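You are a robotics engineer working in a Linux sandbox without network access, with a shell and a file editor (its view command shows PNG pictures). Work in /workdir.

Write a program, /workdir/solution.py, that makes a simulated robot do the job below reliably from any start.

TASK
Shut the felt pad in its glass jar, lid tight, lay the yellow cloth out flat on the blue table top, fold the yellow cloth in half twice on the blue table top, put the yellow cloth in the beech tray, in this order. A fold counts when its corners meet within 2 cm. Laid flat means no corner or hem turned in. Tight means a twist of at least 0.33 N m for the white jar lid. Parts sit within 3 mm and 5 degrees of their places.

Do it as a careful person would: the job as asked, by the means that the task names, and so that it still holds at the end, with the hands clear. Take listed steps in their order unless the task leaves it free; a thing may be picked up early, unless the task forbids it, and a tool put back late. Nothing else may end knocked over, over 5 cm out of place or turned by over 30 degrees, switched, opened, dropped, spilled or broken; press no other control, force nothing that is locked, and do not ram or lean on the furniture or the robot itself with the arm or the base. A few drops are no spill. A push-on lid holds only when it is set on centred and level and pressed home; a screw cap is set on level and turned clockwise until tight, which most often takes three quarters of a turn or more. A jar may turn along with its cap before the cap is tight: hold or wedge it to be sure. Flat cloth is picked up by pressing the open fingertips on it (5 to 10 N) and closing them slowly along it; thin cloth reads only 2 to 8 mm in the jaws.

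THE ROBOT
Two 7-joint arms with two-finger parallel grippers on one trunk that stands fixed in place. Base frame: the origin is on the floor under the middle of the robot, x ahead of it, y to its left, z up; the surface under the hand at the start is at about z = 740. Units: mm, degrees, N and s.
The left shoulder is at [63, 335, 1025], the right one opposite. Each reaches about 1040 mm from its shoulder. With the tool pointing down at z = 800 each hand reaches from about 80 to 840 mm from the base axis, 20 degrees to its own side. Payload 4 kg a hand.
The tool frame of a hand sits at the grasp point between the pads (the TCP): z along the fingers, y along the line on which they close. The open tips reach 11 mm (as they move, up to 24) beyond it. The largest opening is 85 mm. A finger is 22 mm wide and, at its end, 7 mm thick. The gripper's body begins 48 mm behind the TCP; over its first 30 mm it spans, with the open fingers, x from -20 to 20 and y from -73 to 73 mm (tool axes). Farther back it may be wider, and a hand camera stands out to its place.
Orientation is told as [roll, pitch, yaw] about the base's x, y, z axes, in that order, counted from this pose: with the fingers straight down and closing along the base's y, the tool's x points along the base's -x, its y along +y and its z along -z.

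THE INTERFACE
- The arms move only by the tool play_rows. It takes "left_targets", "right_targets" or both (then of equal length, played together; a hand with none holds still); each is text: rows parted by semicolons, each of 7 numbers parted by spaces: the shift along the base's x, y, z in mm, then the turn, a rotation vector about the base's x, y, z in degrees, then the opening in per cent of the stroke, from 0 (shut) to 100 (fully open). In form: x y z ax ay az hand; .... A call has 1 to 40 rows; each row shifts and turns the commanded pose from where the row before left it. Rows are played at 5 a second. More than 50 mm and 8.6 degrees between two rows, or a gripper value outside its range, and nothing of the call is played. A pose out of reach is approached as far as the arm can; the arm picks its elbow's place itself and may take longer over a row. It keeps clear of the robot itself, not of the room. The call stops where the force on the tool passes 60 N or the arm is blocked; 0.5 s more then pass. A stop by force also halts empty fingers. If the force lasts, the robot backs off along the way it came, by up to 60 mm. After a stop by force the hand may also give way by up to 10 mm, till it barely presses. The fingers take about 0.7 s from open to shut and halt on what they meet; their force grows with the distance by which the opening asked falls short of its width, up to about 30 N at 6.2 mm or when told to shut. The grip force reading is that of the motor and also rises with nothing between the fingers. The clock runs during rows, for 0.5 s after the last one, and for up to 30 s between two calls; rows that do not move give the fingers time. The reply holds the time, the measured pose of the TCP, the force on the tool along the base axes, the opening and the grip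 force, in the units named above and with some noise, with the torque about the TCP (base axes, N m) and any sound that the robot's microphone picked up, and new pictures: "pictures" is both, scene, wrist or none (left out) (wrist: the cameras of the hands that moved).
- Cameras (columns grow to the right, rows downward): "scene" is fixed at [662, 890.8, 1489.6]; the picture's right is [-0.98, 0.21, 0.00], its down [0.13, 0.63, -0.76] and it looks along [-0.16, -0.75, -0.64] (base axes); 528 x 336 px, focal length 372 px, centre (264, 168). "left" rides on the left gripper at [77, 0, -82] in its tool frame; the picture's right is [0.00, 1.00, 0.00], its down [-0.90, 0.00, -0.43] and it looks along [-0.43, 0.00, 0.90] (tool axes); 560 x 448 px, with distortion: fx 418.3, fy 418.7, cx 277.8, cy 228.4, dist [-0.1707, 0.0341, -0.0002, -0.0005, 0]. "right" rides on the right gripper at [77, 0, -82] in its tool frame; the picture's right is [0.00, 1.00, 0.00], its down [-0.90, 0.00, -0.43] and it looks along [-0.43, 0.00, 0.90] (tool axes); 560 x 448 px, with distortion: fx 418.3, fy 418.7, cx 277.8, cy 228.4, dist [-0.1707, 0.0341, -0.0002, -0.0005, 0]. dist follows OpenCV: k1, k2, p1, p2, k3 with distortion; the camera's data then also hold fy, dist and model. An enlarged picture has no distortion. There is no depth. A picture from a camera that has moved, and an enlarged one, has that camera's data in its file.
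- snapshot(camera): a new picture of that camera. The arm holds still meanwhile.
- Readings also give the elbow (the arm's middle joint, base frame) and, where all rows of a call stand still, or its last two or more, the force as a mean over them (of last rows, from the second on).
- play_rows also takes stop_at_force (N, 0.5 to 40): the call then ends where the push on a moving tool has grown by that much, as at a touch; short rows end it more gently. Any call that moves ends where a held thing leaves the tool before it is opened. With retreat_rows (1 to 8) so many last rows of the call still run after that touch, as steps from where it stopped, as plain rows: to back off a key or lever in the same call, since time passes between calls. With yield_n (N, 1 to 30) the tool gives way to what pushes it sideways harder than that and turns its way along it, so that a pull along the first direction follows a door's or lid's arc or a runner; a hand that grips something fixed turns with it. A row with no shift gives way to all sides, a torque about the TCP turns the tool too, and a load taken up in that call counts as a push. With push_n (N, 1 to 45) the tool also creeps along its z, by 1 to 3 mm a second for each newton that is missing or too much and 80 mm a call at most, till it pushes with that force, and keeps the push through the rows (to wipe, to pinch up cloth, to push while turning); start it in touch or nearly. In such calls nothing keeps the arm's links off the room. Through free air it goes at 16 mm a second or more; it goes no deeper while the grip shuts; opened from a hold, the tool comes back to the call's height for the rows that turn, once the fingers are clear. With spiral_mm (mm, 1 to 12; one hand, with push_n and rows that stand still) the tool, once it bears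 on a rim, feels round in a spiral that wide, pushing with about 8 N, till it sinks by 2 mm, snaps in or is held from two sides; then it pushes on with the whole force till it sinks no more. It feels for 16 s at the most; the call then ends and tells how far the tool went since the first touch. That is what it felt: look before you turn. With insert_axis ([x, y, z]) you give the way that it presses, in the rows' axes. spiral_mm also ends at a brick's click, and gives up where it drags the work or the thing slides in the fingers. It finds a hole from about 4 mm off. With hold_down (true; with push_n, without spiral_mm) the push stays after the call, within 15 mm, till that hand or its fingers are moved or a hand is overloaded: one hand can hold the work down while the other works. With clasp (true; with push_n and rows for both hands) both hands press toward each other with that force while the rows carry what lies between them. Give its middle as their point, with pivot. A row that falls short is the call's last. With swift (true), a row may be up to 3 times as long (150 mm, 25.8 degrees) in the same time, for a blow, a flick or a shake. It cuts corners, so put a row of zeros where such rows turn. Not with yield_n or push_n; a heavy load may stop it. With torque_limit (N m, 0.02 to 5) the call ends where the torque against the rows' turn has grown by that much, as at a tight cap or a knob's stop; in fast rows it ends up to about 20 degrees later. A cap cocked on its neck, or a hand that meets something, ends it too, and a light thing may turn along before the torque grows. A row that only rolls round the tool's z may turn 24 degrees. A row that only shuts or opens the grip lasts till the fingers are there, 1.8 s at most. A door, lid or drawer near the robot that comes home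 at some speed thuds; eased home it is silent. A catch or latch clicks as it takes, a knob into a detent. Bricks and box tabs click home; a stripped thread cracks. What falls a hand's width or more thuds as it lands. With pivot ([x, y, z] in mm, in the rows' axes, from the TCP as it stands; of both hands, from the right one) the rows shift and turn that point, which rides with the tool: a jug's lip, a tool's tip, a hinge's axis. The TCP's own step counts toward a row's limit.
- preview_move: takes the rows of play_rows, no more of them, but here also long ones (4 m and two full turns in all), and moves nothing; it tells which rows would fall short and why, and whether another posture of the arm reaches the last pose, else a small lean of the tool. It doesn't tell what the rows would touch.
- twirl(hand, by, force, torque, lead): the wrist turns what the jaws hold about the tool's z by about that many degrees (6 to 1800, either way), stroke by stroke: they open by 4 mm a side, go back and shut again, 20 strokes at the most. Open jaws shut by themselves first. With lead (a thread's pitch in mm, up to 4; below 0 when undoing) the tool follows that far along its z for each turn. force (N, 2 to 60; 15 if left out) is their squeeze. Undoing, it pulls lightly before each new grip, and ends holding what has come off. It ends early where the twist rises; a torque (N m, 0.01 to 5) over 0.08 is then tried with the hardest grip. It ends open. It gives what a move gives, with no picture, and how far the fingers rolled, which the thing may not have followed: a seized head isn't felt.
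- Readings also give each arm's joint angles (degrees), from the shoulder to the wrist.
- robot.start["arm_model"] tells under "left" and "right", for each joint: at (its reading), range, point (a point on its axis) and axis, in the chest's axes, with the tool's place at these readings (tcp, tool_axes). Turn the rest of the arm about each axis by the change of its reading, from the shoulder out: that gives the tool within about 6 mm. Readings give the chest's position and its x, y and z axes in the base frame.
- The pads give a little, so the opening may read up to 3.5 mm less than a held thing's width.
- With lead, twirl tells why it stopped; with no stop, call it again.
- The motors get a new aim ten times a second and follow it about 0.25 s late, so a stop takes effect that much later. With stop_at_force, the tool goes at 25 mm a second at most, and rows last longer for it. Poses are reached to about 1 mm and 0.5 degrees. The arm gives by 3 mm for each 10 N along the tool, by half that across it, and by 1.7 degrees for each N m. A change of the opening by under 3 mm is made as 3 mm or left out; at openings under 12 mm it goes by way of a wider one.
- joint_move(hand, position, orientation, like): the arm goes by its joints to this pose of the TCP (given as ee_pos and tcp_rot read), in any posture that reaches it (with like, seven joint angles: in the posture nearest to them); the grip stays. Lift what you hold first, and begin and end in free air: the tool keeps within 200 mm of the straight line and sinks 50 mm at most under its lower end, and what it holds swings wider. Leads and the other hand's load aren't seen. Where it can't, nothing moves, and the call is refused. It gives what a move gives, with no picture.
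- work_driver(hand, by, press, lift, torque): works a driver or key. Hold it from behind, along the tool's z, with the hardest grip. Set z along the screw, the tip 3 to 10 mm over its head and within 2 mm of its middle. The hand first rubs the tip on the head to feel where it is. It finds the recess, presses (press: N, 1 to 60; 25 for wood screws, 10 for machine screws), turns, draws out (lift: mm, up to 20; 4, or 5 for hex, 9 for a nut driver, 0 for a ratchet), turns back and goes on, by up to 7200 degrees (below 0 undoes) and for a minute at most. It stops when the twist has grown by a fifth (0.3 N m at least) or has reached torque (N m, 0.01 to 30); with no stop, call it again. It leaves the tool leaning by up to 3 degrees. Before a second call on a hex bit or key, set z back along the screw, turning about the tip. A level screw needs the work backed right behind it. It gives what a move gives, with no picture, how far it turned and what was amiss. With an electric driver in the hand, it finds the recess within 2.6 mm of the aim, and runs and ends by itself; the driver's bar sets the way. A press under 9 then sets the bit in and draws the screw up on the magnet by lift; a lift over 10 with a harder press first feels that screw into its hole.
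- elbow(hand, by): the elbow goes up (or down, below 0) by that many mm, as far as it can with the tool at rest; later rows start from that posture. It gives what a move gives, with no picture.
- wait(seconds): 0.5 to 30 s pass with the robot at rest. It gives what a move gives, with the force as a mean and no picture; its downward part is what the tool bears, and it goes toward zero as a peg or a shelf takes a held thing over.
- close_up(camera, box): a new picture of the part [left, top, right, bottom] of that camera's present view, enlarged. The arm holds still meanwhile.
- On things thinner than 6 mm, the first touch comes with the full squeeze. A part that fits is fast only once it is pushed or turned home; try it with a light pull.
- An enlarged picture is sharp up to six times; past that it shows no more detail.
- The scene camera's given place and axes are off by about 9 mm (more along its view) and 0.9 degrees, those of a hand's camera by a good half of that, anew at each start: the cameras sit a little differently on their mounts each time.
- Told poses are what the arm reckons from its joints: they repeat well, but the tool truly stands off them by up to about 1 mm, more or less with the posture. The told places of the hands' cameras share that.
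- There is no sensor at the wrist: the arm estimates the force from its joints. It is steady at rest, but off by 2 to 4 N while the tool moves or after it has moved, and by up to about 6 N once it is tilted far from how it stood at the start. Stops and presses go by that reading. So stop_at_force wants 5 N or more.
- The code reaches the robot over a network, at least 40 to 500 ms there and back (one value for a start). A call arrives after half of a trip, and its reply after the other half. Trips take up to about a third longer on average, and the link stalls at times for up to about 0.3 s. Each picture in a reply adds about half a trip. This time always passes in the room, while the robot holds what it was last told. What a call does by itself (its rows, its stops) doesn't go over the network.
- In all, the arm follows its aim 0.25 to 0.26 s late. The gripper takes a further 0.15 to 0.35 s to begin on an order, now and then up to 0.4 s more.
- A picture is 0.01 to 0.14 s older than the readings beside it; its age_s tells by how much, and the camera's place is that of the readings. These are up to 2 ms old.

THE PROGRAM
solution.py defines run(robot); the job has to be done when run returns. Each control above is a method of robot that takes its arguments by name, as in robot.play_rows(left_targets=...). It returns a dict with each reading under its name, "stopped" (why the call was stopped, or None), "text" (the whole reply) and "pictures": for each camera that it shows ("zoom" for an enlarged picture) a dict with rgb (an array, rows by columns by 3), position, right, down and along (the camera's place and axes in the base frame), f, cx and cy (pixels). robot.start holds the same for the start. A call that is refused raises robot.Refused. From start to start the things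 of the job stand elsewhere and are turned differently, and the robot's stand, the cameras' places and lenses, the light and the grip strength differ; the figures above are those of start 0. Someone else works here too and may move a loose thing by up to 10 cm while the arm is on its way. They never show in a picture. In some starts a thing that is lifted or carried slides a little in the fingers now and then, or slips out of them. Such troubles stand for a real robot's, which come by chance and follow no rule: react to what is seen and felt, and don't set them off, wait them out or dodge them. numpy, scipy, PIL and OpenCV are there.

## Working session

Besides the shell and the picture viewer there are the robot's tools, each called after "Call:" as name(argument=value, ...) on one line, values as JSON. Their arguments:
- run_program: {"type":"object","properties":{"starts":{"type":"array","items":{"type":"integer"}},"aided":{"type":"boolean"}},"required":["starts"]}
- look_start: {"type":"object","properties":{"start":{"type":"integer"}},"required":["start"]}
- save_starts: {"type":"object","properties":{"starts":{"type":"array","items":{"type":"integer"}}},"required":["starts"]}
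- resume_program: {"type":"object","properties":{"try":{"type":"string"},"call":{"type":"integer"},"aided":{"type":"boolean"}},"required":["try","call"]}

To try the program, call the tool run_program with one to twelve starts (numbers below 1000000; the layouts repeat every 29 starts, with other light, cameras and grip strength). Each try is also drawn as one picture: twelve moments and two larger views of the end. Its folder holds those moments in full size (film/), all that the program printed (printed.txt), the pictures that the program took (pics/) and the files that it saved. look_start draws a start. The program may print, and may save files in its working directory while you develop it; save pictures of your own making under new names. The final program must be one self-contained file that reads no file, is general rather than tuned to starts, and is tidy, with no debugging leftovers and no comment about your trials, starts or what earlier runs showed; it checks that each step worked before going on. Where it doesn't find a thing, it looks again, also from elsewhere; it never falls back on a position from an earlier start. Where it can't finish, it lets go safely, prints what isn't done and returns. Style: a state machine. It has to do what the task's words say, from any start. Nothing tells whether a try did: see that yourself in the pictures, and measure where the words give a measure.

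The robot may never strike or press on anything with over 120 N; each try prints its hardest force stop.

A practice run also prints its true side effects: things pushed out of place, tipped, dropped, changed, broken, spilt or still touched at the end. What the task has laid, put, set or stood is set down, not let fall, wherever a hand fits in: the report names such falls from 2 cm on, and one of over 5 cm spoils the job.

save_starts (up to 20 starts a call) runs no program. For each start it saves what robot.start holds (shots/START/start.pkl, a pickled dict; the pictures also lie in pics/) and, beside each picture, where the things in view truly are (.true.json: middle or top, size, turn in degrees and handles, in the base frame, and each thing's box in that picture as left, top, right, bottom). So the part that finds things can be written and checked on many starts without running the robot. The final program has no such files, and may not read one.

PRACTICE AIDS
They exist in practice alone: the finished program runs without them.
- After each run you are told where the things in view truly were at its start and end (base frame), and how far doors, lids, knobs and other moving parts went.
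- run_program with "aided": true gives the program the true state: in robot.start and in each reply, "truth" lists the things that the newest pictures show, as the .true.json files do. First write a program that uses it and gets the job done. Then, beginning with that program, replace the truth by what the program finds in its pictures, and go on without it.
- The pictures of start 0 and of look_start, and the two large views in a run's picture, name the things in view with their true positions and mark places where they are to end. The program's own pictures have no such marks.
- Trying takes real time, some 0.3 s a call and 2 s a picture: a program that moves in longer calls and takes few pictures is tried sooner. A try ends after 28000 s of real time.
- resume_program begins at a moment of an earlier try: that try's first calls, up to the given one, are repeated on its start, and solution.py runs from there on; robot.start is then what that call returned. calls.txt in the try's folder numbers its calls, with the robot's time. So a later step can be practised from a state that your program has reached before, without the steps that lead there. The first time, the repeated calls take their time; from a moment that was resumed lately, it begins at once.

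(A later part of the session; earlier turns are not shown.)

View /workdir/out/m.png

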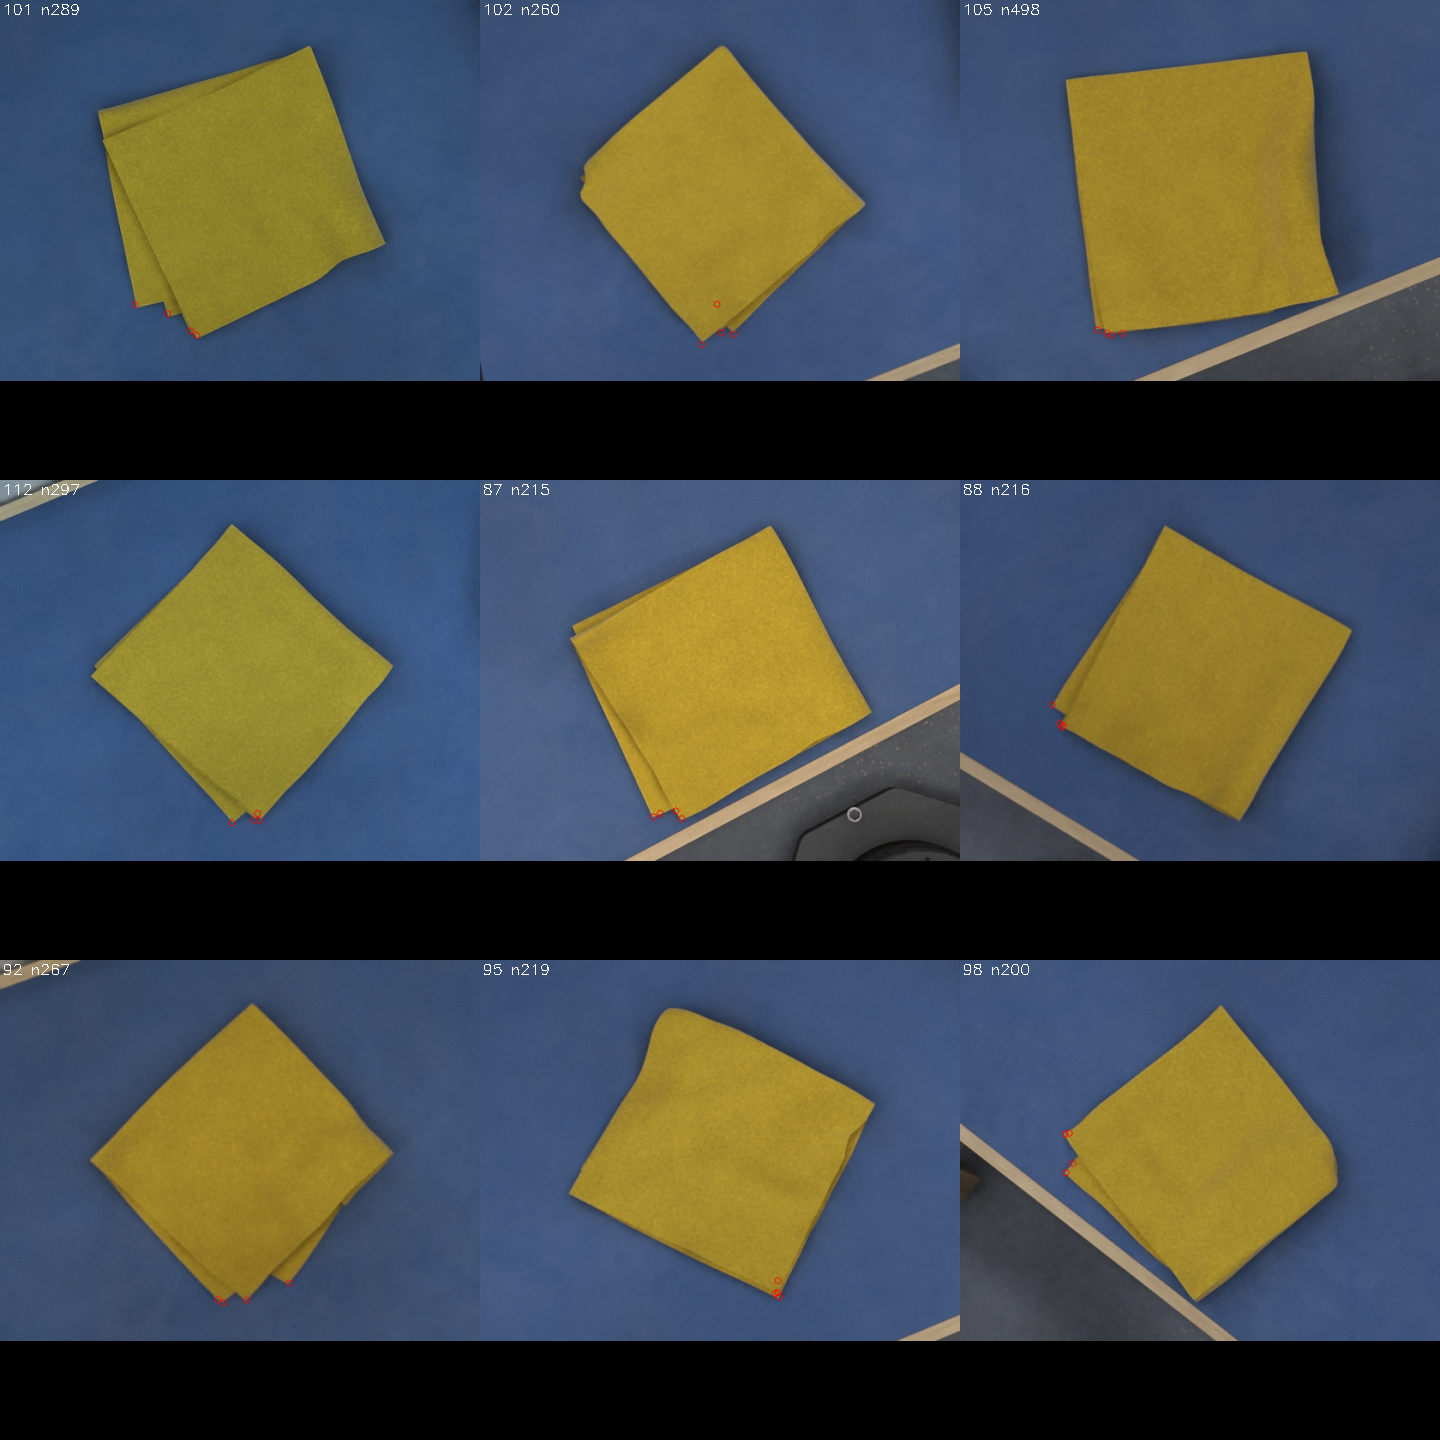

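```bash
cd /workdir && C=7 W=260 python tools/show.py 062_start97 062_start109; grep -E "PLAN|PRINT|STATE|STRETCH" runs/062_start97/log.txt | cut -c1-170 | sed -n '8,80p'; grep -c PREVIEW runs/062_start97/log.txt runs/062_start109/log.txt
```

```text
STATE lid n=48 t=109.0 real=101
STATE tighten n=62 t=171.6 real=159
STATE park n=93 t=251.5 real=224
STATE flatten n=101 t=271.4 real=238
  PLAN fold False span 202->370.0 cost 177 turn -59 way -180 edge [-2 -8] l[-146   37] cl-10 tilt0 r[ 27 -66] cl163 tilt48
  STRETCH 202 -> 366
STATE flatten n=126 t=331.2 real=359
  PLAN fold False span 196->370.0 cost 170 turn 43 way 0 edge [-343   -8] l[-167  -28] cl-179 tilt0 r[-300 -172] cl51 tilt48
  STRETCH 196 -> 202
STATE flatten n=151 t=392.1 real=491
  PLAN fold False span 168->0.0 cost 137 turn 4 way 0 edge [-320  -73] l[-43  29] cl179 tilt0 r[ -55 -138] cl175 tilt32
STATE flatten n=173 t=445.0 real=589
  PLAN fold False span 243->370.0 cost 157 turn -85 way -180 edge [-2 -8] l[-280 -159] cl26 tilt0 r[ -38 -179] cl166 tilt24
  STRETCH 243 -> 268
STATE flatten n=198 t=507.5 real=724
  PLAN fold False span 137->0.0 cost 172 turn -73 way -180 edge [ 35 -91] l[-247 -133] cl71 tilt0 r[-117 -173] cl71 tilt48
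STATE flatten n=260 t=572.4 real=954
  PLAN fold False span 138->370.0 cost 142 turn 27 way 0 edge [-328    0] l[-53  40] cl-175 tilt0 r[-116  -81] cl41 tilt48
  STRETCH 138 -> 258
STATE flatten n=293 t=647.2 real=1091
  PLAN fold False span 261->0.0 cost 128 turn -6 way 0 edge [-320  -17] l[-61  34] cl-130 tilt0 r[ -36 -225] cl-163 tilt16
STATE flatten n=316 t=700.6 real=1199
  PLAN fold False span 0->0.0 cost 43 turn 76 way 0 edge [-328  -50] l[  -7 -115] cl149 tilt0
STATE flatten n=337 t=747.7 real=1284
  PLAN fold False span 258->0.0 cost 166 turn -59 way 0 edge [-320  -17] l[-250   32] cl-108 tilt0 r[-28 -98] cl-140 tilt48
STATE flatten n=360 t=803.5 real=1395
  PLAN fold False span 329->378.0 cost 348 turn -0 way -180 edge [12  0] l[-100  166] cl-4 tilt24 r[ -99 -162] cl3 tilt40
  STRETCH 329 -> 360
STATE flatten n=383 t=854.6 real=1484
  PLAN fold False span 326->378.0 cost 270 turn -7 way 0 edge [-291    0] l[-278  164] cl-163 tilt16 r[-239 -158] cl-150 tilt48
PRINT flatten: the cloth can't be laid at this span
STATE flatten n=414 t=919.2 real=1626
  PLAN fold False span 0->0.0 cost 72 turn -59 way 0 edge [-328  -50] l[-54 184] cl-46 tilt40
STATE flatten n=437 t=965.1 real=1705
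  PLAN fold False span 255->370.0 cost 156 turn -90 way 0 edge [-328   -8] l[-306  -44] cl-48 tilt0 r[-50 -42] cl-166 tilt48
  STRETCH 255 -> 278
STATE flatten n=513 t=1048.6 real=1975
  PLAN fold False span 263->0.0 cost 127 turn -1 way 0 edge [-320    0] l[-31  86] cl-156 tilt0 r[ -27 -175] cl-173 tilt24
STATE flatten n=544 t=1108.1 real=2088
  PLAN fold False span 322->378.0 cost 220 turn 3 way 0 edge [-328  -14] l[-19 144] cl159 tilt8 r[ -36 -177] cl180 tilt24
PRINT flatten: stopped in row 22 (left hand): the arm was blocked (arm near the other arm); the commanded pose is now the measured one
STATE flatten n=605 t=1152.8 real=2256
runs/062_start97/log.txt:166
runs/062_start109/log.txt:27
```

View /workdir/out/m.png

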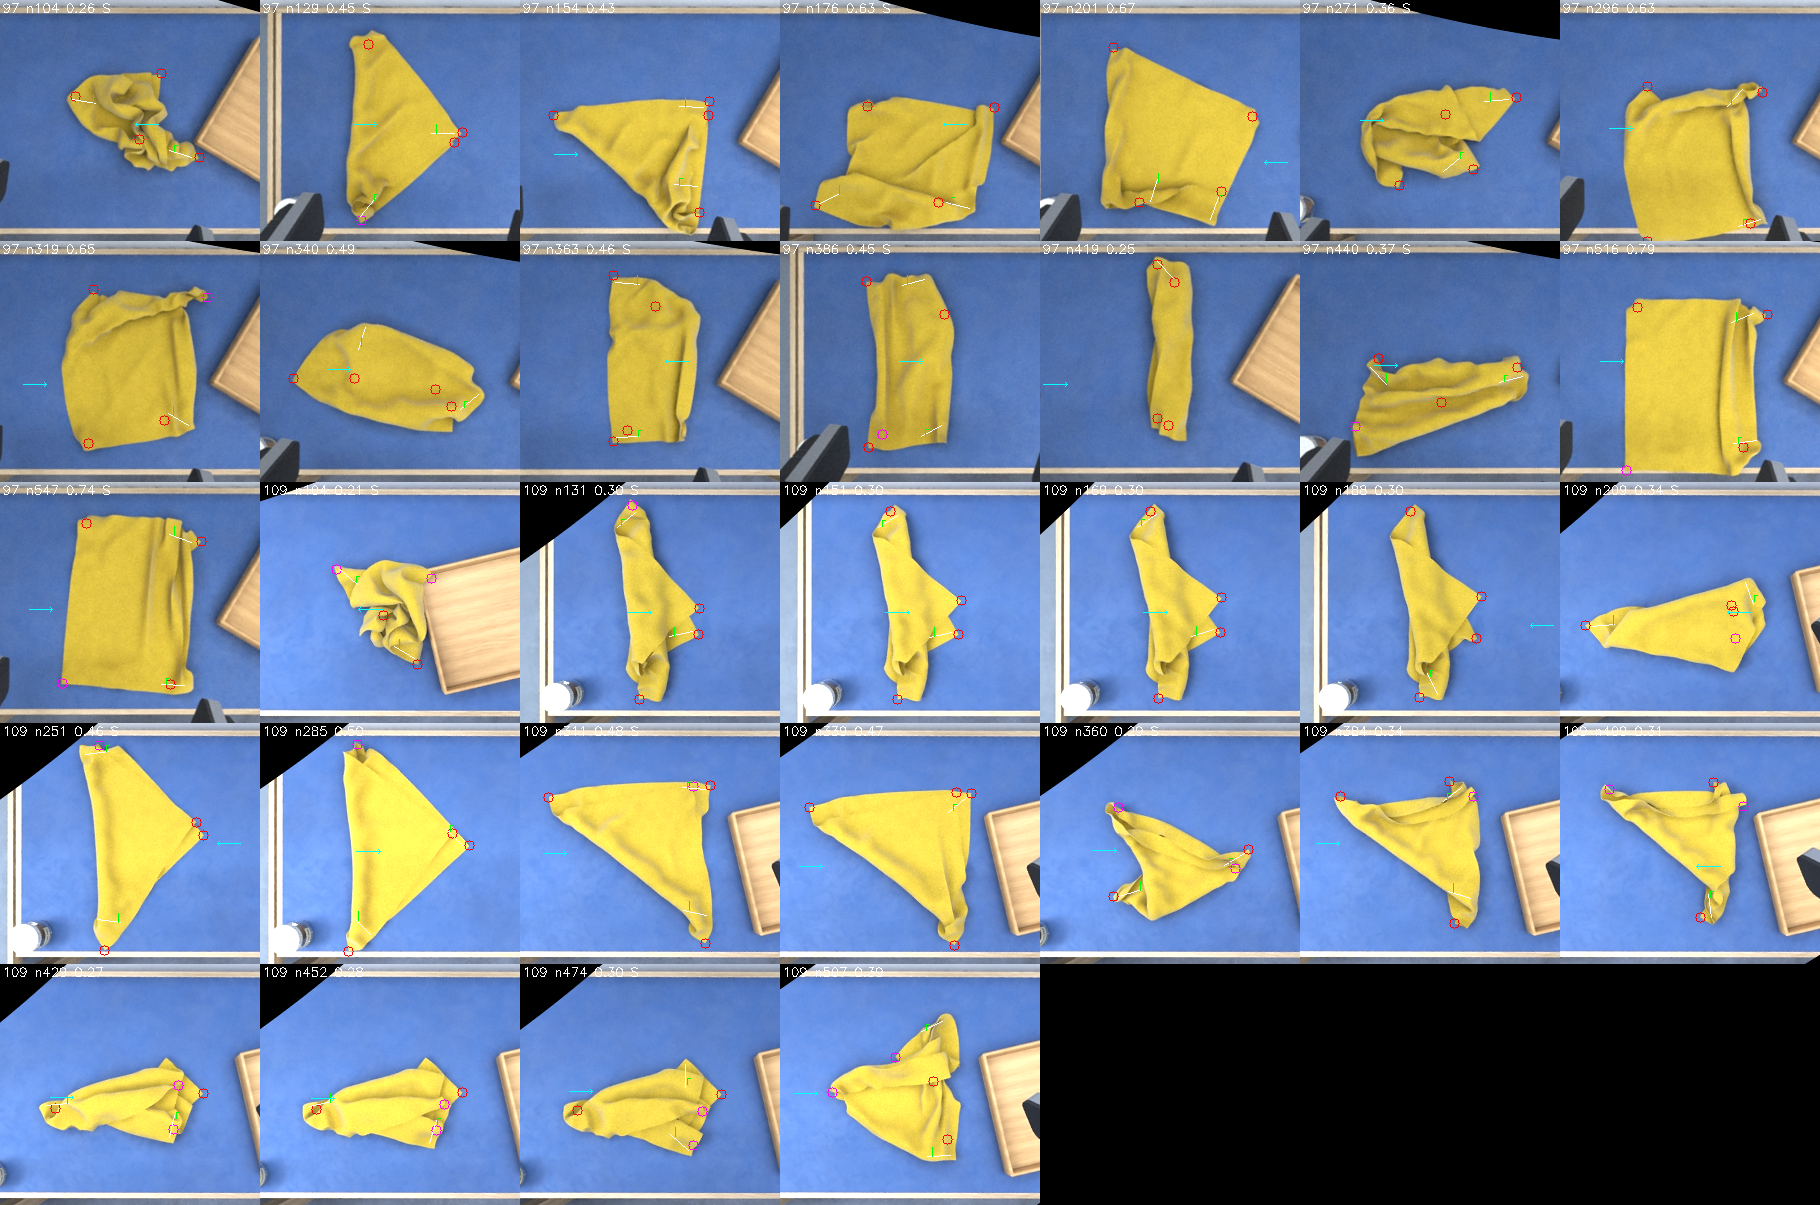

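```bash
cd /workdir && for s in 109 101 105 112; do echo == $s; awk '/PLAN/{buf=""} {buf=buf"\n"$0} /caught no cloth/{print buf; n++; if(n>=2) exit}' runs/062_start$s/log.txt | grep -E "PLAN|press|gather|clamp|squeeze|set_on" | sed -E 's/Mz[-0-9.]+ //g; s/\{.push_n.: //; s/ +/ /g' | cut -c1-230; done
```

```text
== 109
 PLAN fold False span 265->378.0 cost 306 turn -25 way 0 edge [-338 -21] l[-242 -72] cl-168 tilt48 r[-356 166] cl-141 tilt40
[138] 349.9s 26r travel<set_on |l [ 678.6 -345.5 831.7] h-33 l[ 40 -26] F[4. 0.3 1.3] gap 49.9/0 |r [ 939.5 -440.9 833.3] h-5 l[40 -4] F[ 1.1 -0.8 -0.1] gap 50.4/0
[139] 351.0s 2r set_on<pinch |l [ 677.7 -346.1 775.3] h-33 l[ 40 -26] F[ 2.6 -0.1 1.4] gap 49.9/0 |r [ 938.7 -440.6 776.1] h-5 l[40 -4] F[-0.1 1.2 0.3] gap 50.4/0
[140] 354.2s 9r press<gather 8.0} |l [ 679.4 -347. 764.9] h-33 l[ 41 -26] F[1.8 1.1 7. ] gap 50.4/0 |r [ 940.8 -441.3 763.8] h-5 l[41 -4] F[-0.8 0.4 5.9] gap 51.1/1
[141] 356.9s 8r gather<pinch 9.0} |l [ 686.9 -333.1 766.8] h-33 l[ 41 -27] F[3.7 0.2 9.1] gap 14.9/0 |r [ 941. -425.5 767. ] h-6 l[41 -4] F[ 0.4 -0.9 9.3] gap 13.7/1
[142] 363.4s 6r clamp<pinch |l [ 688.2 -329.8 767.1] h-33 l[ 41 -26] F[5. 1.9 6.8] gap 0.0/17 |r [ 940.2 -423.4 767. ] h-5 l[40 -4] F[ 0. -0.2 3.7] gap 4.1/2
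[143] 365.6s 4r squeeze<clamp |r [ 939.3 -423.1 767.1] h-5 l[40 -4] F[0. 0.6 3.3] gap 2.4/21
 PLAN fold False span 262->0.0 cost 189 turn -25 way 0 edge [-338 -22] l[-238 -73] cl-168 tilt48 r[-349 164] cl-147 tilt40
[156] 392.9s 26r travel<set_on |l [ 676.6 -347. 831.1] h-32 l[ 40 -25] F[4.2 0.5 0.2] gap 50.4/0 |r [ 930.8 -443. 832.9] h-13 l[39 -8] F[-0.1 0. 0.6] gap 50.4/0
[157] 393.9s 2r set_on<pinch |l [ 675.4 -348.5 775.3] h-33 l[ 40 -26] F[ 3.5 1.3 -0.7] gap 50.4/0 |r [ 930.2 -442.6 776.4] h-12 l[39 -9] F[0.3 0.6 1.6] gap 50.4/0
[158] 396.2s 9r press<gather 8.0} |l [ 676.5 -349.6 764.8] h-33 l[ 41 -26] F[3.3 2.1 7.5] gap 51.1/1 |r [ 931.2 -441.9 765.4] h-12 l[39 -9] F[-1.7 0.2 6.8] gap 50.9/1
[159] 398.9s 8r gather<pinch 9.0} |l [ 683.9 -333.9 767.5] h-33 l[ 41 -26] F[ 6. -1.6 8.6] gap 14.4/0 |r [ 934. -426.5 767.8] h-12 l[40 -9] F[-0.9 -1.3 9.7] gap 13.9/1
[160] 405.6s 6r clamp<pinch |l [ 684.2 -331.4 767.1] h-33 l[ 40 -26] F[5.4 1.3 3.9] gap 0.0/16 |r [ 933.3 -425.3 767.9] h-12 l[39 -9] F[0.3 0.3 5.7] gap 3.1/3
[161] 408.5s 4r squeeze<clamp |l [ 683.8 -331.2 767.1] h-33 l[ 40 -26] F[4.1 0.8 3.9] gap 0.0/17 |r [ 932.6 -424.2 767.7] h-12 l[39 -9] F[-0.3 0.5 5.4] gap 2.4/21
== 101
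 PLAN fold False span 149->0.0 cost 82 turn 18 way 0 edge [-239 -97] l[ 16 -128] cl163 tilt16 r[63 12] cl159 tilt0
[342] 863.6s 35r travel<set_on |l [568. -33.3 833.5] h163 l[15 -5] F[ 1.1 -0.7 -0.3] gap 49.9/0 |r [704.9 -76.6 830.3] h-21 l[0 0] F[-1.5 0.3 0.1] gap 50.4/0
[343] 864.9s 2r set_on<pinch |l [568.2 -33.8 775.8] h163 l[15 -5] F[ 0.4 -0.5 0.1] gap 49.9/0 |r [704.1 -76.6 773.9] h-21 l[0 0] F[-2.1 2. -0.7] gap 50.4/0
[344] 867.5s 9r press<gather 8.0} |l [568.9 -34.3 767.3] h163 l[15 -4] F[0.1 0.8 8.2] gap 50.8/1 |r [705.3 -75.2 763.9] h-21 l[0 0] F[-1.9 1.3 8.2] gap 50.8/1
[345] 870.0s 8r gather<pinch 9.0} |l [574.2 -19.6 770.3] h163 l[15 -5] F[ 0.8 -2.3 8.5] gap 13.1/2 |r [712.2 -59.7 767.8] h-21 l[0 0] F[-1.9 0.8 9.5] gap 12.4/0
[346] 876.8s 6r clamp<pinch |l [574. -17.2 771.2] h163 l[15 -5] F[ 1.9 -2. 3.3] gap 2.8/37 |r [711.3 -59.4 768.1] h-21 l[0 0] F[-1.4 0.1 3.4] gap 2.1/9
[347] 879.0s 4r squeeze<clamp |r [711. -60.5 768.1] h-21 l[0 0] F[-4.2 -1.8 1.1] gap 1.2/37
 PLAN fold False span 328->378.0 cost 92 turn 2 way 90 edge [-128 -214] l[-338 78] cl-74 tilt16 r[-10 67] cl-108 tilt32
[446] 1127.1s 20r travel<set_on |l [792.5 342.7 834.1] h-74 l[ 4 -16] F[ 2.7 -0.2 0.8] gap 50.4/0 |r [781.3 6.3 833.3] h-108 l[10 31] F[-1.6 0.7 0.6] gap 50.4/0
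[447] 1128.6s 2r set_on<pinch |l [791.1 342.9 775.5] h-74 l[ 5 -15] F[ 1.2 0.5 -0.1] gap 50.4/0 |r [782.1 7. 776.3] h-107 l[ 9 31] F[-2.2 -0.4 1. ] gap 50.4/0
[448] 1131.2s 9r press<gather 8.0} |l [792. 342.8 764.3] h-74 l[ 5 -15] F[ 0.9 -0.3 7.9] gap 50.8/2 |r [783.4 7.7 764.4] h-107 l[ 9 31] F[-4.2 -0.3 8.3] gap 50.8/2
[449] 1133.7s 8r gather<pinch 9.0} |l [776.7 338.2 767.5] h-74 l[ 5 -15] F[2.4 1. 7.6] gap 12.0/1 |r [767.6 11.3 767.5] h-107 l[10 31] F[1.8 0.3 8.9] gap 12.9/0
[450] 1141.0s 6r clamp<pinch |l [774.6 338.7 768.1] h-74 l[ 5 -15] F[1.5 0. 3.2] gap 0.0/30 |r [764.9 11.8 767.4] h-107 l[10 31] F[-2.8 0.8 4.9] gap 3.2/11
[451] 1143.8s 4r squeeze<clamp |r [764.7 11.6 767.6] h-107 l[ 9 31] F[-2.2 1.7 2.8] gap 2.8/37
== 105
 PLAN fold False span 288->378.0 cost 156 turn -3 way 90 edge [-165 -188] l[-324 140] cl-55 tilt40 r[-35 153] cl-117 tilt48
[282] 655.3s 20r travel<set_on |l [856. 298. 834.2] h-55 l[ 23 -32] F[ 0.8 0.8 -0.8] gap 50.4/0 |r [869. -18.7 832.3] h63 l[22 43] F[-0.3 -0.6 -0.9] gap 50.0/0
[283] 656.4s 2r set_on<pinch |l [854.5 298.9 775.2] h-55 l[ 23 -33] F[ 0. 2.3 -0.4] gap 50.4/0 |r [868.1 -17.8 773.9] h64 l[21 43] F[ 1.5 -0.8 -1. ] gap 50.0/0
[284] 658.8s 9r press<gather 8.0} |l [857. 299.5 765.4] h-55 l[ 24 -33] F[0.4 1.5 7.8] gap 50.8/1 |r [869.6 -18.1 762.9] h64 l[21 44] F[-1.8 -2.6 7.9] gap 50.8/3
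[285] 661.0s 8r gather<pinch 9.0} |l [843.3 293.2 768.7] h-55 l[ 24 -33] F[2.3 3.1 9.3] gap 9.7/2 |r [855.7 -12.4 765.3] h63 l[22 43] F[ 2.8 -2.1 8.1] gap 12.7/5
[286] 663.5s 6r clamp<pinch |l [841.5 291.9 768.7] h-55 l[ 24 -33] F[1.6 2. 4.6] gap 2.4/38 |r [853.9 -12.9 765.4] h64 l[22 43] F[ 1.7 -2.5 3.5] gap 0.0/31
 PLAN fold False span 353->378.0 cost 195 turn -92 way 90 edge [-126 -212] l[-324 213] cl0 tilt40 r[-313 -139] cl2 tilt48
[315] 710.1s 34r travel<set_on |l [911.7 302.5 832.4] h0 l[40 1] F[-0.1 1.1 0.3] gap 50.0/0 |r [553.2 291.1 831.6] h-177 l[48 2] F[-1.2 -3.4 -5.6] gap 50.4/0
[316] 711.2s 2r set_on<pinch |l [911.6 303.7 776.5] h0 l[40 0] F[0.2 1. 0.7] gap 50.0/0 |r [554.2 290. 774.9] h-178 l[48 2] F[-4. -2.4 -4.1] gap 50.4/0
[317] 713.6s 9r press<gather 8.0} |l [913. 303.1 767.1] h0 l[41 0] F[-2.7 0.5 7.8] gap 50.4/1 |r [556. 291.8 763.3] h-178 l[49 2] F[-4.3 -4.6 7.9] gap 50.8/2
[318] 716.3s 8r gather<pinch 9.0} |l [912.4 285.2 769.5] h0 l[41 0] F[-0.9 1.6 8.1] gap 13.2/1 |r [554.9 277.1 765.4] h-178 l[49 3] F[-0.4 2.6 7.7] gap 12.7/0
[319] 722.9s 6r clamp<pinch |l [911.4 286.2 769.7] h1 l[40 0] F[-0.4 2.2 4.1] gap 3.6/5 |r [555.2 274.9 765.7] h-178 l[49 2] F[0.4 0.2 3.1] gap 2.0/38
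[320] 725.1s 4r squeeze<clamp |l [911.3 285.3 770.9] h1 l[41 0] F[0.2 0.8 4.1] gap 0.0/31
== 112
 PLAN fold False span 338->378.0 cost 32 turn 90 way 90 edge [-164 -188] l[-87 145] cl177 tilt16 r[ -90 -192] cl178 tilt8
[186] 421.7s 33r travel<set_on |l [754.8 35.5 832.8] h178 l[16 -1] F[0.1 2.4 2.6] gap 50.5/0 |r [419.7 37.1 833. ] h-2 l[8 0] F[0.6 0.1 1.7] gap 50.2/0
[187] 422.6s 2r set_on<pinch |l [753.9 36. 775.7] h177 l[16 -1] F[ 0.7 1.5 -0.9] gap 50.5/0 |r [418.9 36.8 774.5] h-2 l[ 8 -1] F[ 1.8 -0.6 1.9] gap 50.2/0
[188] 425.0s 9r press<gather 8.0} |l [755.2 35.4 764.6] h177 l[16 -1] F[-3.1 3.3 7.9] gap 50.9/2 |r [419.2 36.4 763.9] h-2 l[8 0] F[0.1 0.4 5.1] gap 50.2/0
[189] 426.4s 4r press<gather 8.0} |l [755.2 35.4 764.6] h177 l[16 -1] F[-3. 3.2 7.9] gap 50.9/2 |r [419.3 36.6 763.6] h-2 l[8 0] F[-0.7 -0.8 8.5] gap 50.5/0
[190] 429.0s 8r gather<pinch 9.0} |l [755.3 51.2 767.7] h177 l[16 -1] F[ 0.3 -2.4 7.2] gap 13.7/0 |r [420. 56.3 766.9] h-2 l[8 0] F[ 1.4 -1.9 10. ] gap 12.9/1
[191] 431.8s 6r clamp<pinch |l [754.6 53.4 767.7] h177 l[16 -1] F[-1. -0.6 2.6] gap 0.0/35 |r [419.3 54.4 766.8] h-2 l[8 0] F[ 0.8 -1.2 1.2] gap 2.3/43
```

```bash
cd /workdir && grep PREVIEW runs/062_start97/log.txt | sed -E 's/^\[[0-9]+\] //; s/[0-9]+(\.[0-9]+)?/N/g' | cut -c1-220 | sort | uniq -c | sort -rn | head -12; grep PREVIEW runs/062_start97/log.txt | sed -n '5p;40p;100p;150p'
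```

```text
     17 PREVIEW rehearse<pick right : row N, N, N, N, N, N, N, N, N, N (row N: joint N at its end (N is at the shoulder); short by N mm and N degrees)
     11 PREVIEW rehearse<pick left : row N, N, N, N (row N: the arm would meet the other arm; short by N mm and N degrees) | right : row N (row N: the arm would meet the other arm; short by N mm and N degrees)
      9 PREVIEW rehearse<pick left : row N (row N: the arm would meet the other arm; short by N mm and N degrees) | right : row N (row N: the arm would meet the other arm; short by N mm and N degrees)
      8 PREVIEW rehearse<pick left : row N, N, N, N (row N: the arm would meet the other arm; short by N mm and N degrees) | right : row N, N (row N: the arm would meet the other arm; short by N mm and N degrees)
      6 PREVIEW rehearse<pick left : row N, N, N, N, N, N, N, N, N, N, N, N, N, N, N, N, N (row N: joint N, N at its end (N is at the shoulder); short by N mm and N degrees) | right : row N, N, N, N, N, N, N (row N: the arm woul
      6 PREVIEW rehearse<pick left : row N, N, N (row N: the arm would meet the other arm; short by N mm and N degrees) | right : row N (row N: the arm would meet the other arm; short by N mm and N degrees)
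      5 PREVIEW rehearse<pick right : row N, N, N, N, N, N, N, N, N, N, N, N, N (row N: joint N at its end (N is at the shoulder); short by N mm and N degrees)
      5 PREVIEW rehearse<pick right : row N, N, N, N, N, N, N, N, N, N, N (row N: joint N at its end (N is at the shoulder); short by N mm and N degrees)
      5 PREVIEW rehearse<pick left : row N, N, N, N, N, N, N, N, N, N, N, N, N, N, N, N, N (row N: joint N, N at its end (N is at the shoulder); short by N mm and N degrees) | right : row N, N, N, N, N, N, N, N (row N: the arm w
      5 PREVIEW rehearse<pick left : row N, N, N, N, N, N, N (row N: joint N, N at its end (N is at the shoulder); short by N mm and N degrees) | right : row N, N, N, N (row N: the arm would meet the other arm; short by N mm and
      4 PREVIEW rehearse<pick left : row N, N, N, N, N, N, N, N, N (row N: the arm would meet the other arm; short by N mm and N degrees) | right : row N, N, N, N (row N: the arm would meet the other arm; short by N mm and N deg
      4 PREVIEW rehearse<pick left : row N, N, N, N, N, N, N, N, N (row N: joint N, N at its end (N is at the shoulder); short by N mm and N degrees) | right : row N, N, N, N, N, N (row N: the arm would meet the other arm; short
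[209] PREVIEW rehearse<pick right : row 3 (row 3: joint 7 at its end (1 is at the shoulder); short by 10.0 mm and 1.0 degrees)
[261] PREVIEW travel<look right : row 1 (row 1: joint 7 at its end (1 is at the shoulder); short by 31.0 mm and 0.0 degrees)
[487] PREVIEW rehearse<pick left : row 4, 5, 6, 7, 10, 11, 12 (row 4: the arm would meet the other arm; short by 5.0 mm and 2.0 degrees) | right : row 7, 8, 9, 10 (row 7: the arm would meet the other arm; short by 72.0 mm and 0.0 degrees)
[584] PREVIEW rehearse<pick left : row 9, 10, 11 (row 9: the arm would meet the other arm; short by 20.0 mm and 3.0 degrees) | right : row 9 (row 9: the arm would meet the other arm; short by 45.0 mm and 1.0 degrees)
```

```bash
cd /workdir && cat tools/t62.py; cat tools/pipe.py; time python tools/t62.py 10 22 4 15
```

```text
import sys
B=sys.argv[1:]; sys.argv=['x']
exec(open('/workdir/tools/pipe.py').read().split("if __name__=='__main__':\n    L=")[0])
L=layouts()
def mat(k):
    job=make(L[k]); c=job.cloth; T=job.cell.top; Z=c.zone(); table=job.cell.table()
    out=[f'layout {k} top {T.centre} v {bearing(T.v):.0f} zone u {T.local(Z.centre)[0]-Z.half[0]:.0f}..{T.local(Z.centre)[0]+Z.half[0]:.0f}']
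    O=rect(Z.point(0,-15),T.u,376,347); cs=O.corners()
    for e in range(4):
        corners=[replace(x,outer=14.) for x in side_corners(cs,e)]
        name=round(wrap(bearing(-corners[0].inward)-bearing(T.u)))
        ln=723-norm(corners[0].point-corners[1].point)
        H=pinches(table,corners,O,1.0)
        row=f'  edge at {name:4d}: holds '+str([(round(cost_of(h)),round(norm(h['left'].point-h['right'].point))) for h in H])
        for w in (90,45,0,-45,-90,-135,180,135):
            lay=Lay(Z,ln,390.,73.,span=378.,**VARIANT['lay']); lanes=[l for l in lay.lanes(table) if abs(wrap(bearing(l.way)-bearing(T.u)-w))<1]
            if not lanes: continue
            lay.lanes=lambda t,lanes=lanes: lanes
            p=next(plans_to_lay(table,Z,O,corners,lay),None)
            row+=f' w{w}:'+(f'{p.cost-p.lane.cost:.0f}' if p else '-')
        out.append(row)
    return '\n'.join(out)
from multiprocessing import Pool
with Pool(2) as pool:
    for o in pool.map(mat,[int(b) for b in B]): print(o)
# ideal kinematic run-through per layout
import sys,glob,pickle,os
A=sys.argv[1:]
sys.argv=['x']; exec(open('/workdir/tools/fake.py').read().split("if __name__")[0])
class Fake2(Fake):
    def reply(s):
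        r=Fake.reply(s)
        for h in SIDES: r[h+'_grasp_force']=30.
        return r
def rect(c,u,a,b): return Outline.through(Patch(np.array(c),np.array(u),np.array([a,b])/2).corners)
def layouts():
    have={}
    for d in sorted(glob.glob('/workdir/runs/0[2-9]*')):
        if not os.path.exists(d+'/states.pkl'): continue
        S=pickle.load(open(d+'/states.pkl','rb')); s=int(d.split('start')[1])
        v=[v for v in S.values() if v['state']=='flatten']
        if v: have[s%29]=v[0]
    return have
def make(st):
    st=fancy(st); R=Fake2(); job=Job(R)
    vars(job.cell).update(st['cell']); vars(job).update(st['job'])
    R.P={h:(job.cell.top.rest(h).p,job.cell.top.rest(h).axes) for h in SIDES}; job.cell.arms.reply=R.reply()
    return job
def one(k,st,flip):
    job=make(st); c=job.cloth; T=job.cell.top; Z=c.zone(); P=[]; f=c.lay_down; c.lay_down=lambda p:(P.append(p),f(p)); out=[f'{k:2d} z{2*Z.half[0]:.0f}']
    dims=CLOTH[::-1] if flip else CLOTH
    O=rect(Z.point(0,-15),T.u,*dims); c.trail=T.v; t=time.time()
    I=[]; g=Carry.iron
    def spy(*a): r=g(*a); I.append(len(r)); return r
    Carry.iron=spy
    def tell(): p=P[-1]; out.append(f"[{'I%d '%I.pop() if I else ''}{p.carry.span:.0f} t{p.carry.turn:.0f} w{wrap(bearing(p.lane.way)-bearing(T.u)):.0f} c{p.cost:.0f} @{T.local(p.lane.edge).astype(int)}]"); return p
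    try:
        # far hem tucked: needs two lays
        O=rect(Z.point(0,-28),T.u,dims[0],dims[1]-26)
        for i in range(4):
            job.cell.outline=O; c.spread_out(O); p=tell()
            w=CLOTH.sum()-p.lay.length
            if p.lane.over_edge or i and abs(p.carry.turn)<10: O=rect(p.lane.edge+p.lane.way*p.lay.length/2,left_of(p.lane.way),w,p.lay.length); break
            O=rect(p.lane.edge+p.lane.way*(p.lay.length/2+13),left_of(p.lane.way),w,p.lay.length-26)
        out.append('F1')
        if not c.fold(O,(0,1),None,bias=3.): return out+['NOFOLD1']
        p=tell(); O=rect(p.lane.edge+p.lane.way*p.lay.length/2,left_of(p.lane.way),p.lay.width,p.lay.length)
        if not c.fold(O,(0,),c.crease,bias=2.): return out+['NOFOLD2']
        p=tell(); out.append('tilt '+str([int(norm(h.lean)) for h in p.carry.holds.values()])); O=rect(p.lane.edge+p.lane.way*p.lay.length/2,left_of(p.lane.way),p.lay.width,p.lay.length)
        direct=len(routes_to_tow(job.cell.table(),O,c.crease,partial(tows,T,job.cell.tray)))
        out.append(f'direct {direct}')
        if c.tow(O,tugs): O=Outline(O.points+p.lane.way*TUG)
        else: out.append('notug')
        out.append('stow' if c.tow(O,partial(tows,T,job.cell.tray)) else 'NOSTOW')
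    except Trouble as e: out.append('TROUBLE '+str(e))
    Carry.iron=g
    return out+[f'{time.time()-t:.0f}s']
if __name__=='__main__':
    L=layouts()
    from multiprocessing import Pool
    with Pool(2) as pool:
        for o in pool.starmap(one,[(k,L[k],k%2) for k in sorted(L) if not A or str(k) in A]): print(' '.join(o))
layout 10 top [553.9 502.9] v 45 zone u -385..55
  edge at   90: holds [] w90:- w0:- w-90:- w180:-
  edge at -180: holds [] w90:- w0:- w-90:- w180:-
  edge at  -90: holds [(50, 355), (50, 355), (50, 355), (50, 355)] w90:- w0:- w-90:- w180:206
  edge at    0: holds [(16, 329), (20, 329), (16, 329), (20, 329)] w90:- w0:83 w-90:- w180:-
layout 22 top [ 575.  -557.5] v -45 zone u -394..42
  edge at   90: holds [] w90:- w0:- w-90:- w180:-
  edge at -180: holds [(37, 329), (44, 329), (37, 329), (44, 329)] w90:- w0:- w-90:- w180:113
  edge at  -90: holds [(65, 328), (65, 328), (65, 328), (65, 328), (68, 328), (68, 328), (68, 328), (68, 328)] w90:- w0:158 w-90:- w180:161
  edge at    0: holds [(20, 329), (24, 329), (20, 329), (24, 329)] w90:- w0:102 w-90:- w180:-
layout 4 top [ 501.  -486.4] v -45 zone u -400..145
  edge at   90: holds [] w90:- w0:- w-90:- w180:-
  edge at -180: holds [(12, 329), (31, 327), (12, 329), (31, 327)] w90:- w0:- w-90:- w180:44
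  edge at  -90: holds [(38, 347), (38, 347), (38, 347), (38, 347), (36, 347), (36, 347), (36, 347), (36, 347)] w90:- w0:93 w-90:- w180:87
  edge at    0: holds [(12, 329), (16, 329), (12, 329), (16, 329)] w90:- w0:53 w-90:- w180:-
layout 15 top [606.6 471.4] v 45 zone u -397..122
  edge at   90: holds [] w90:- w0:- w-90:- w180:-
  edge at -180: holds [(62, 308), (80, 299), (77, 296), (95, 288)] w90:- w0:- w-90:- w180:174
  edge at  -90: holds [(52, 355), (52, 355), (52, 355), (52, 355), (76, 328), (76, 328), (76, 328), (76, 328)] w90:- w0:162 w-90:- w180:145
  edge at    0: holds [(14, 329), (20, 329), (14, 329), (20, 329)] w90:- w0:78 w-90:- w180:-
real	0m14.385s
user	0m24.928s
sys	0m0.961s
```

```bash
cd /workdir && C=8 W=230 python tools/show.py 062_start101 062_start102 062_start105 062_start112 062_start355
```

```text
(no output)
```

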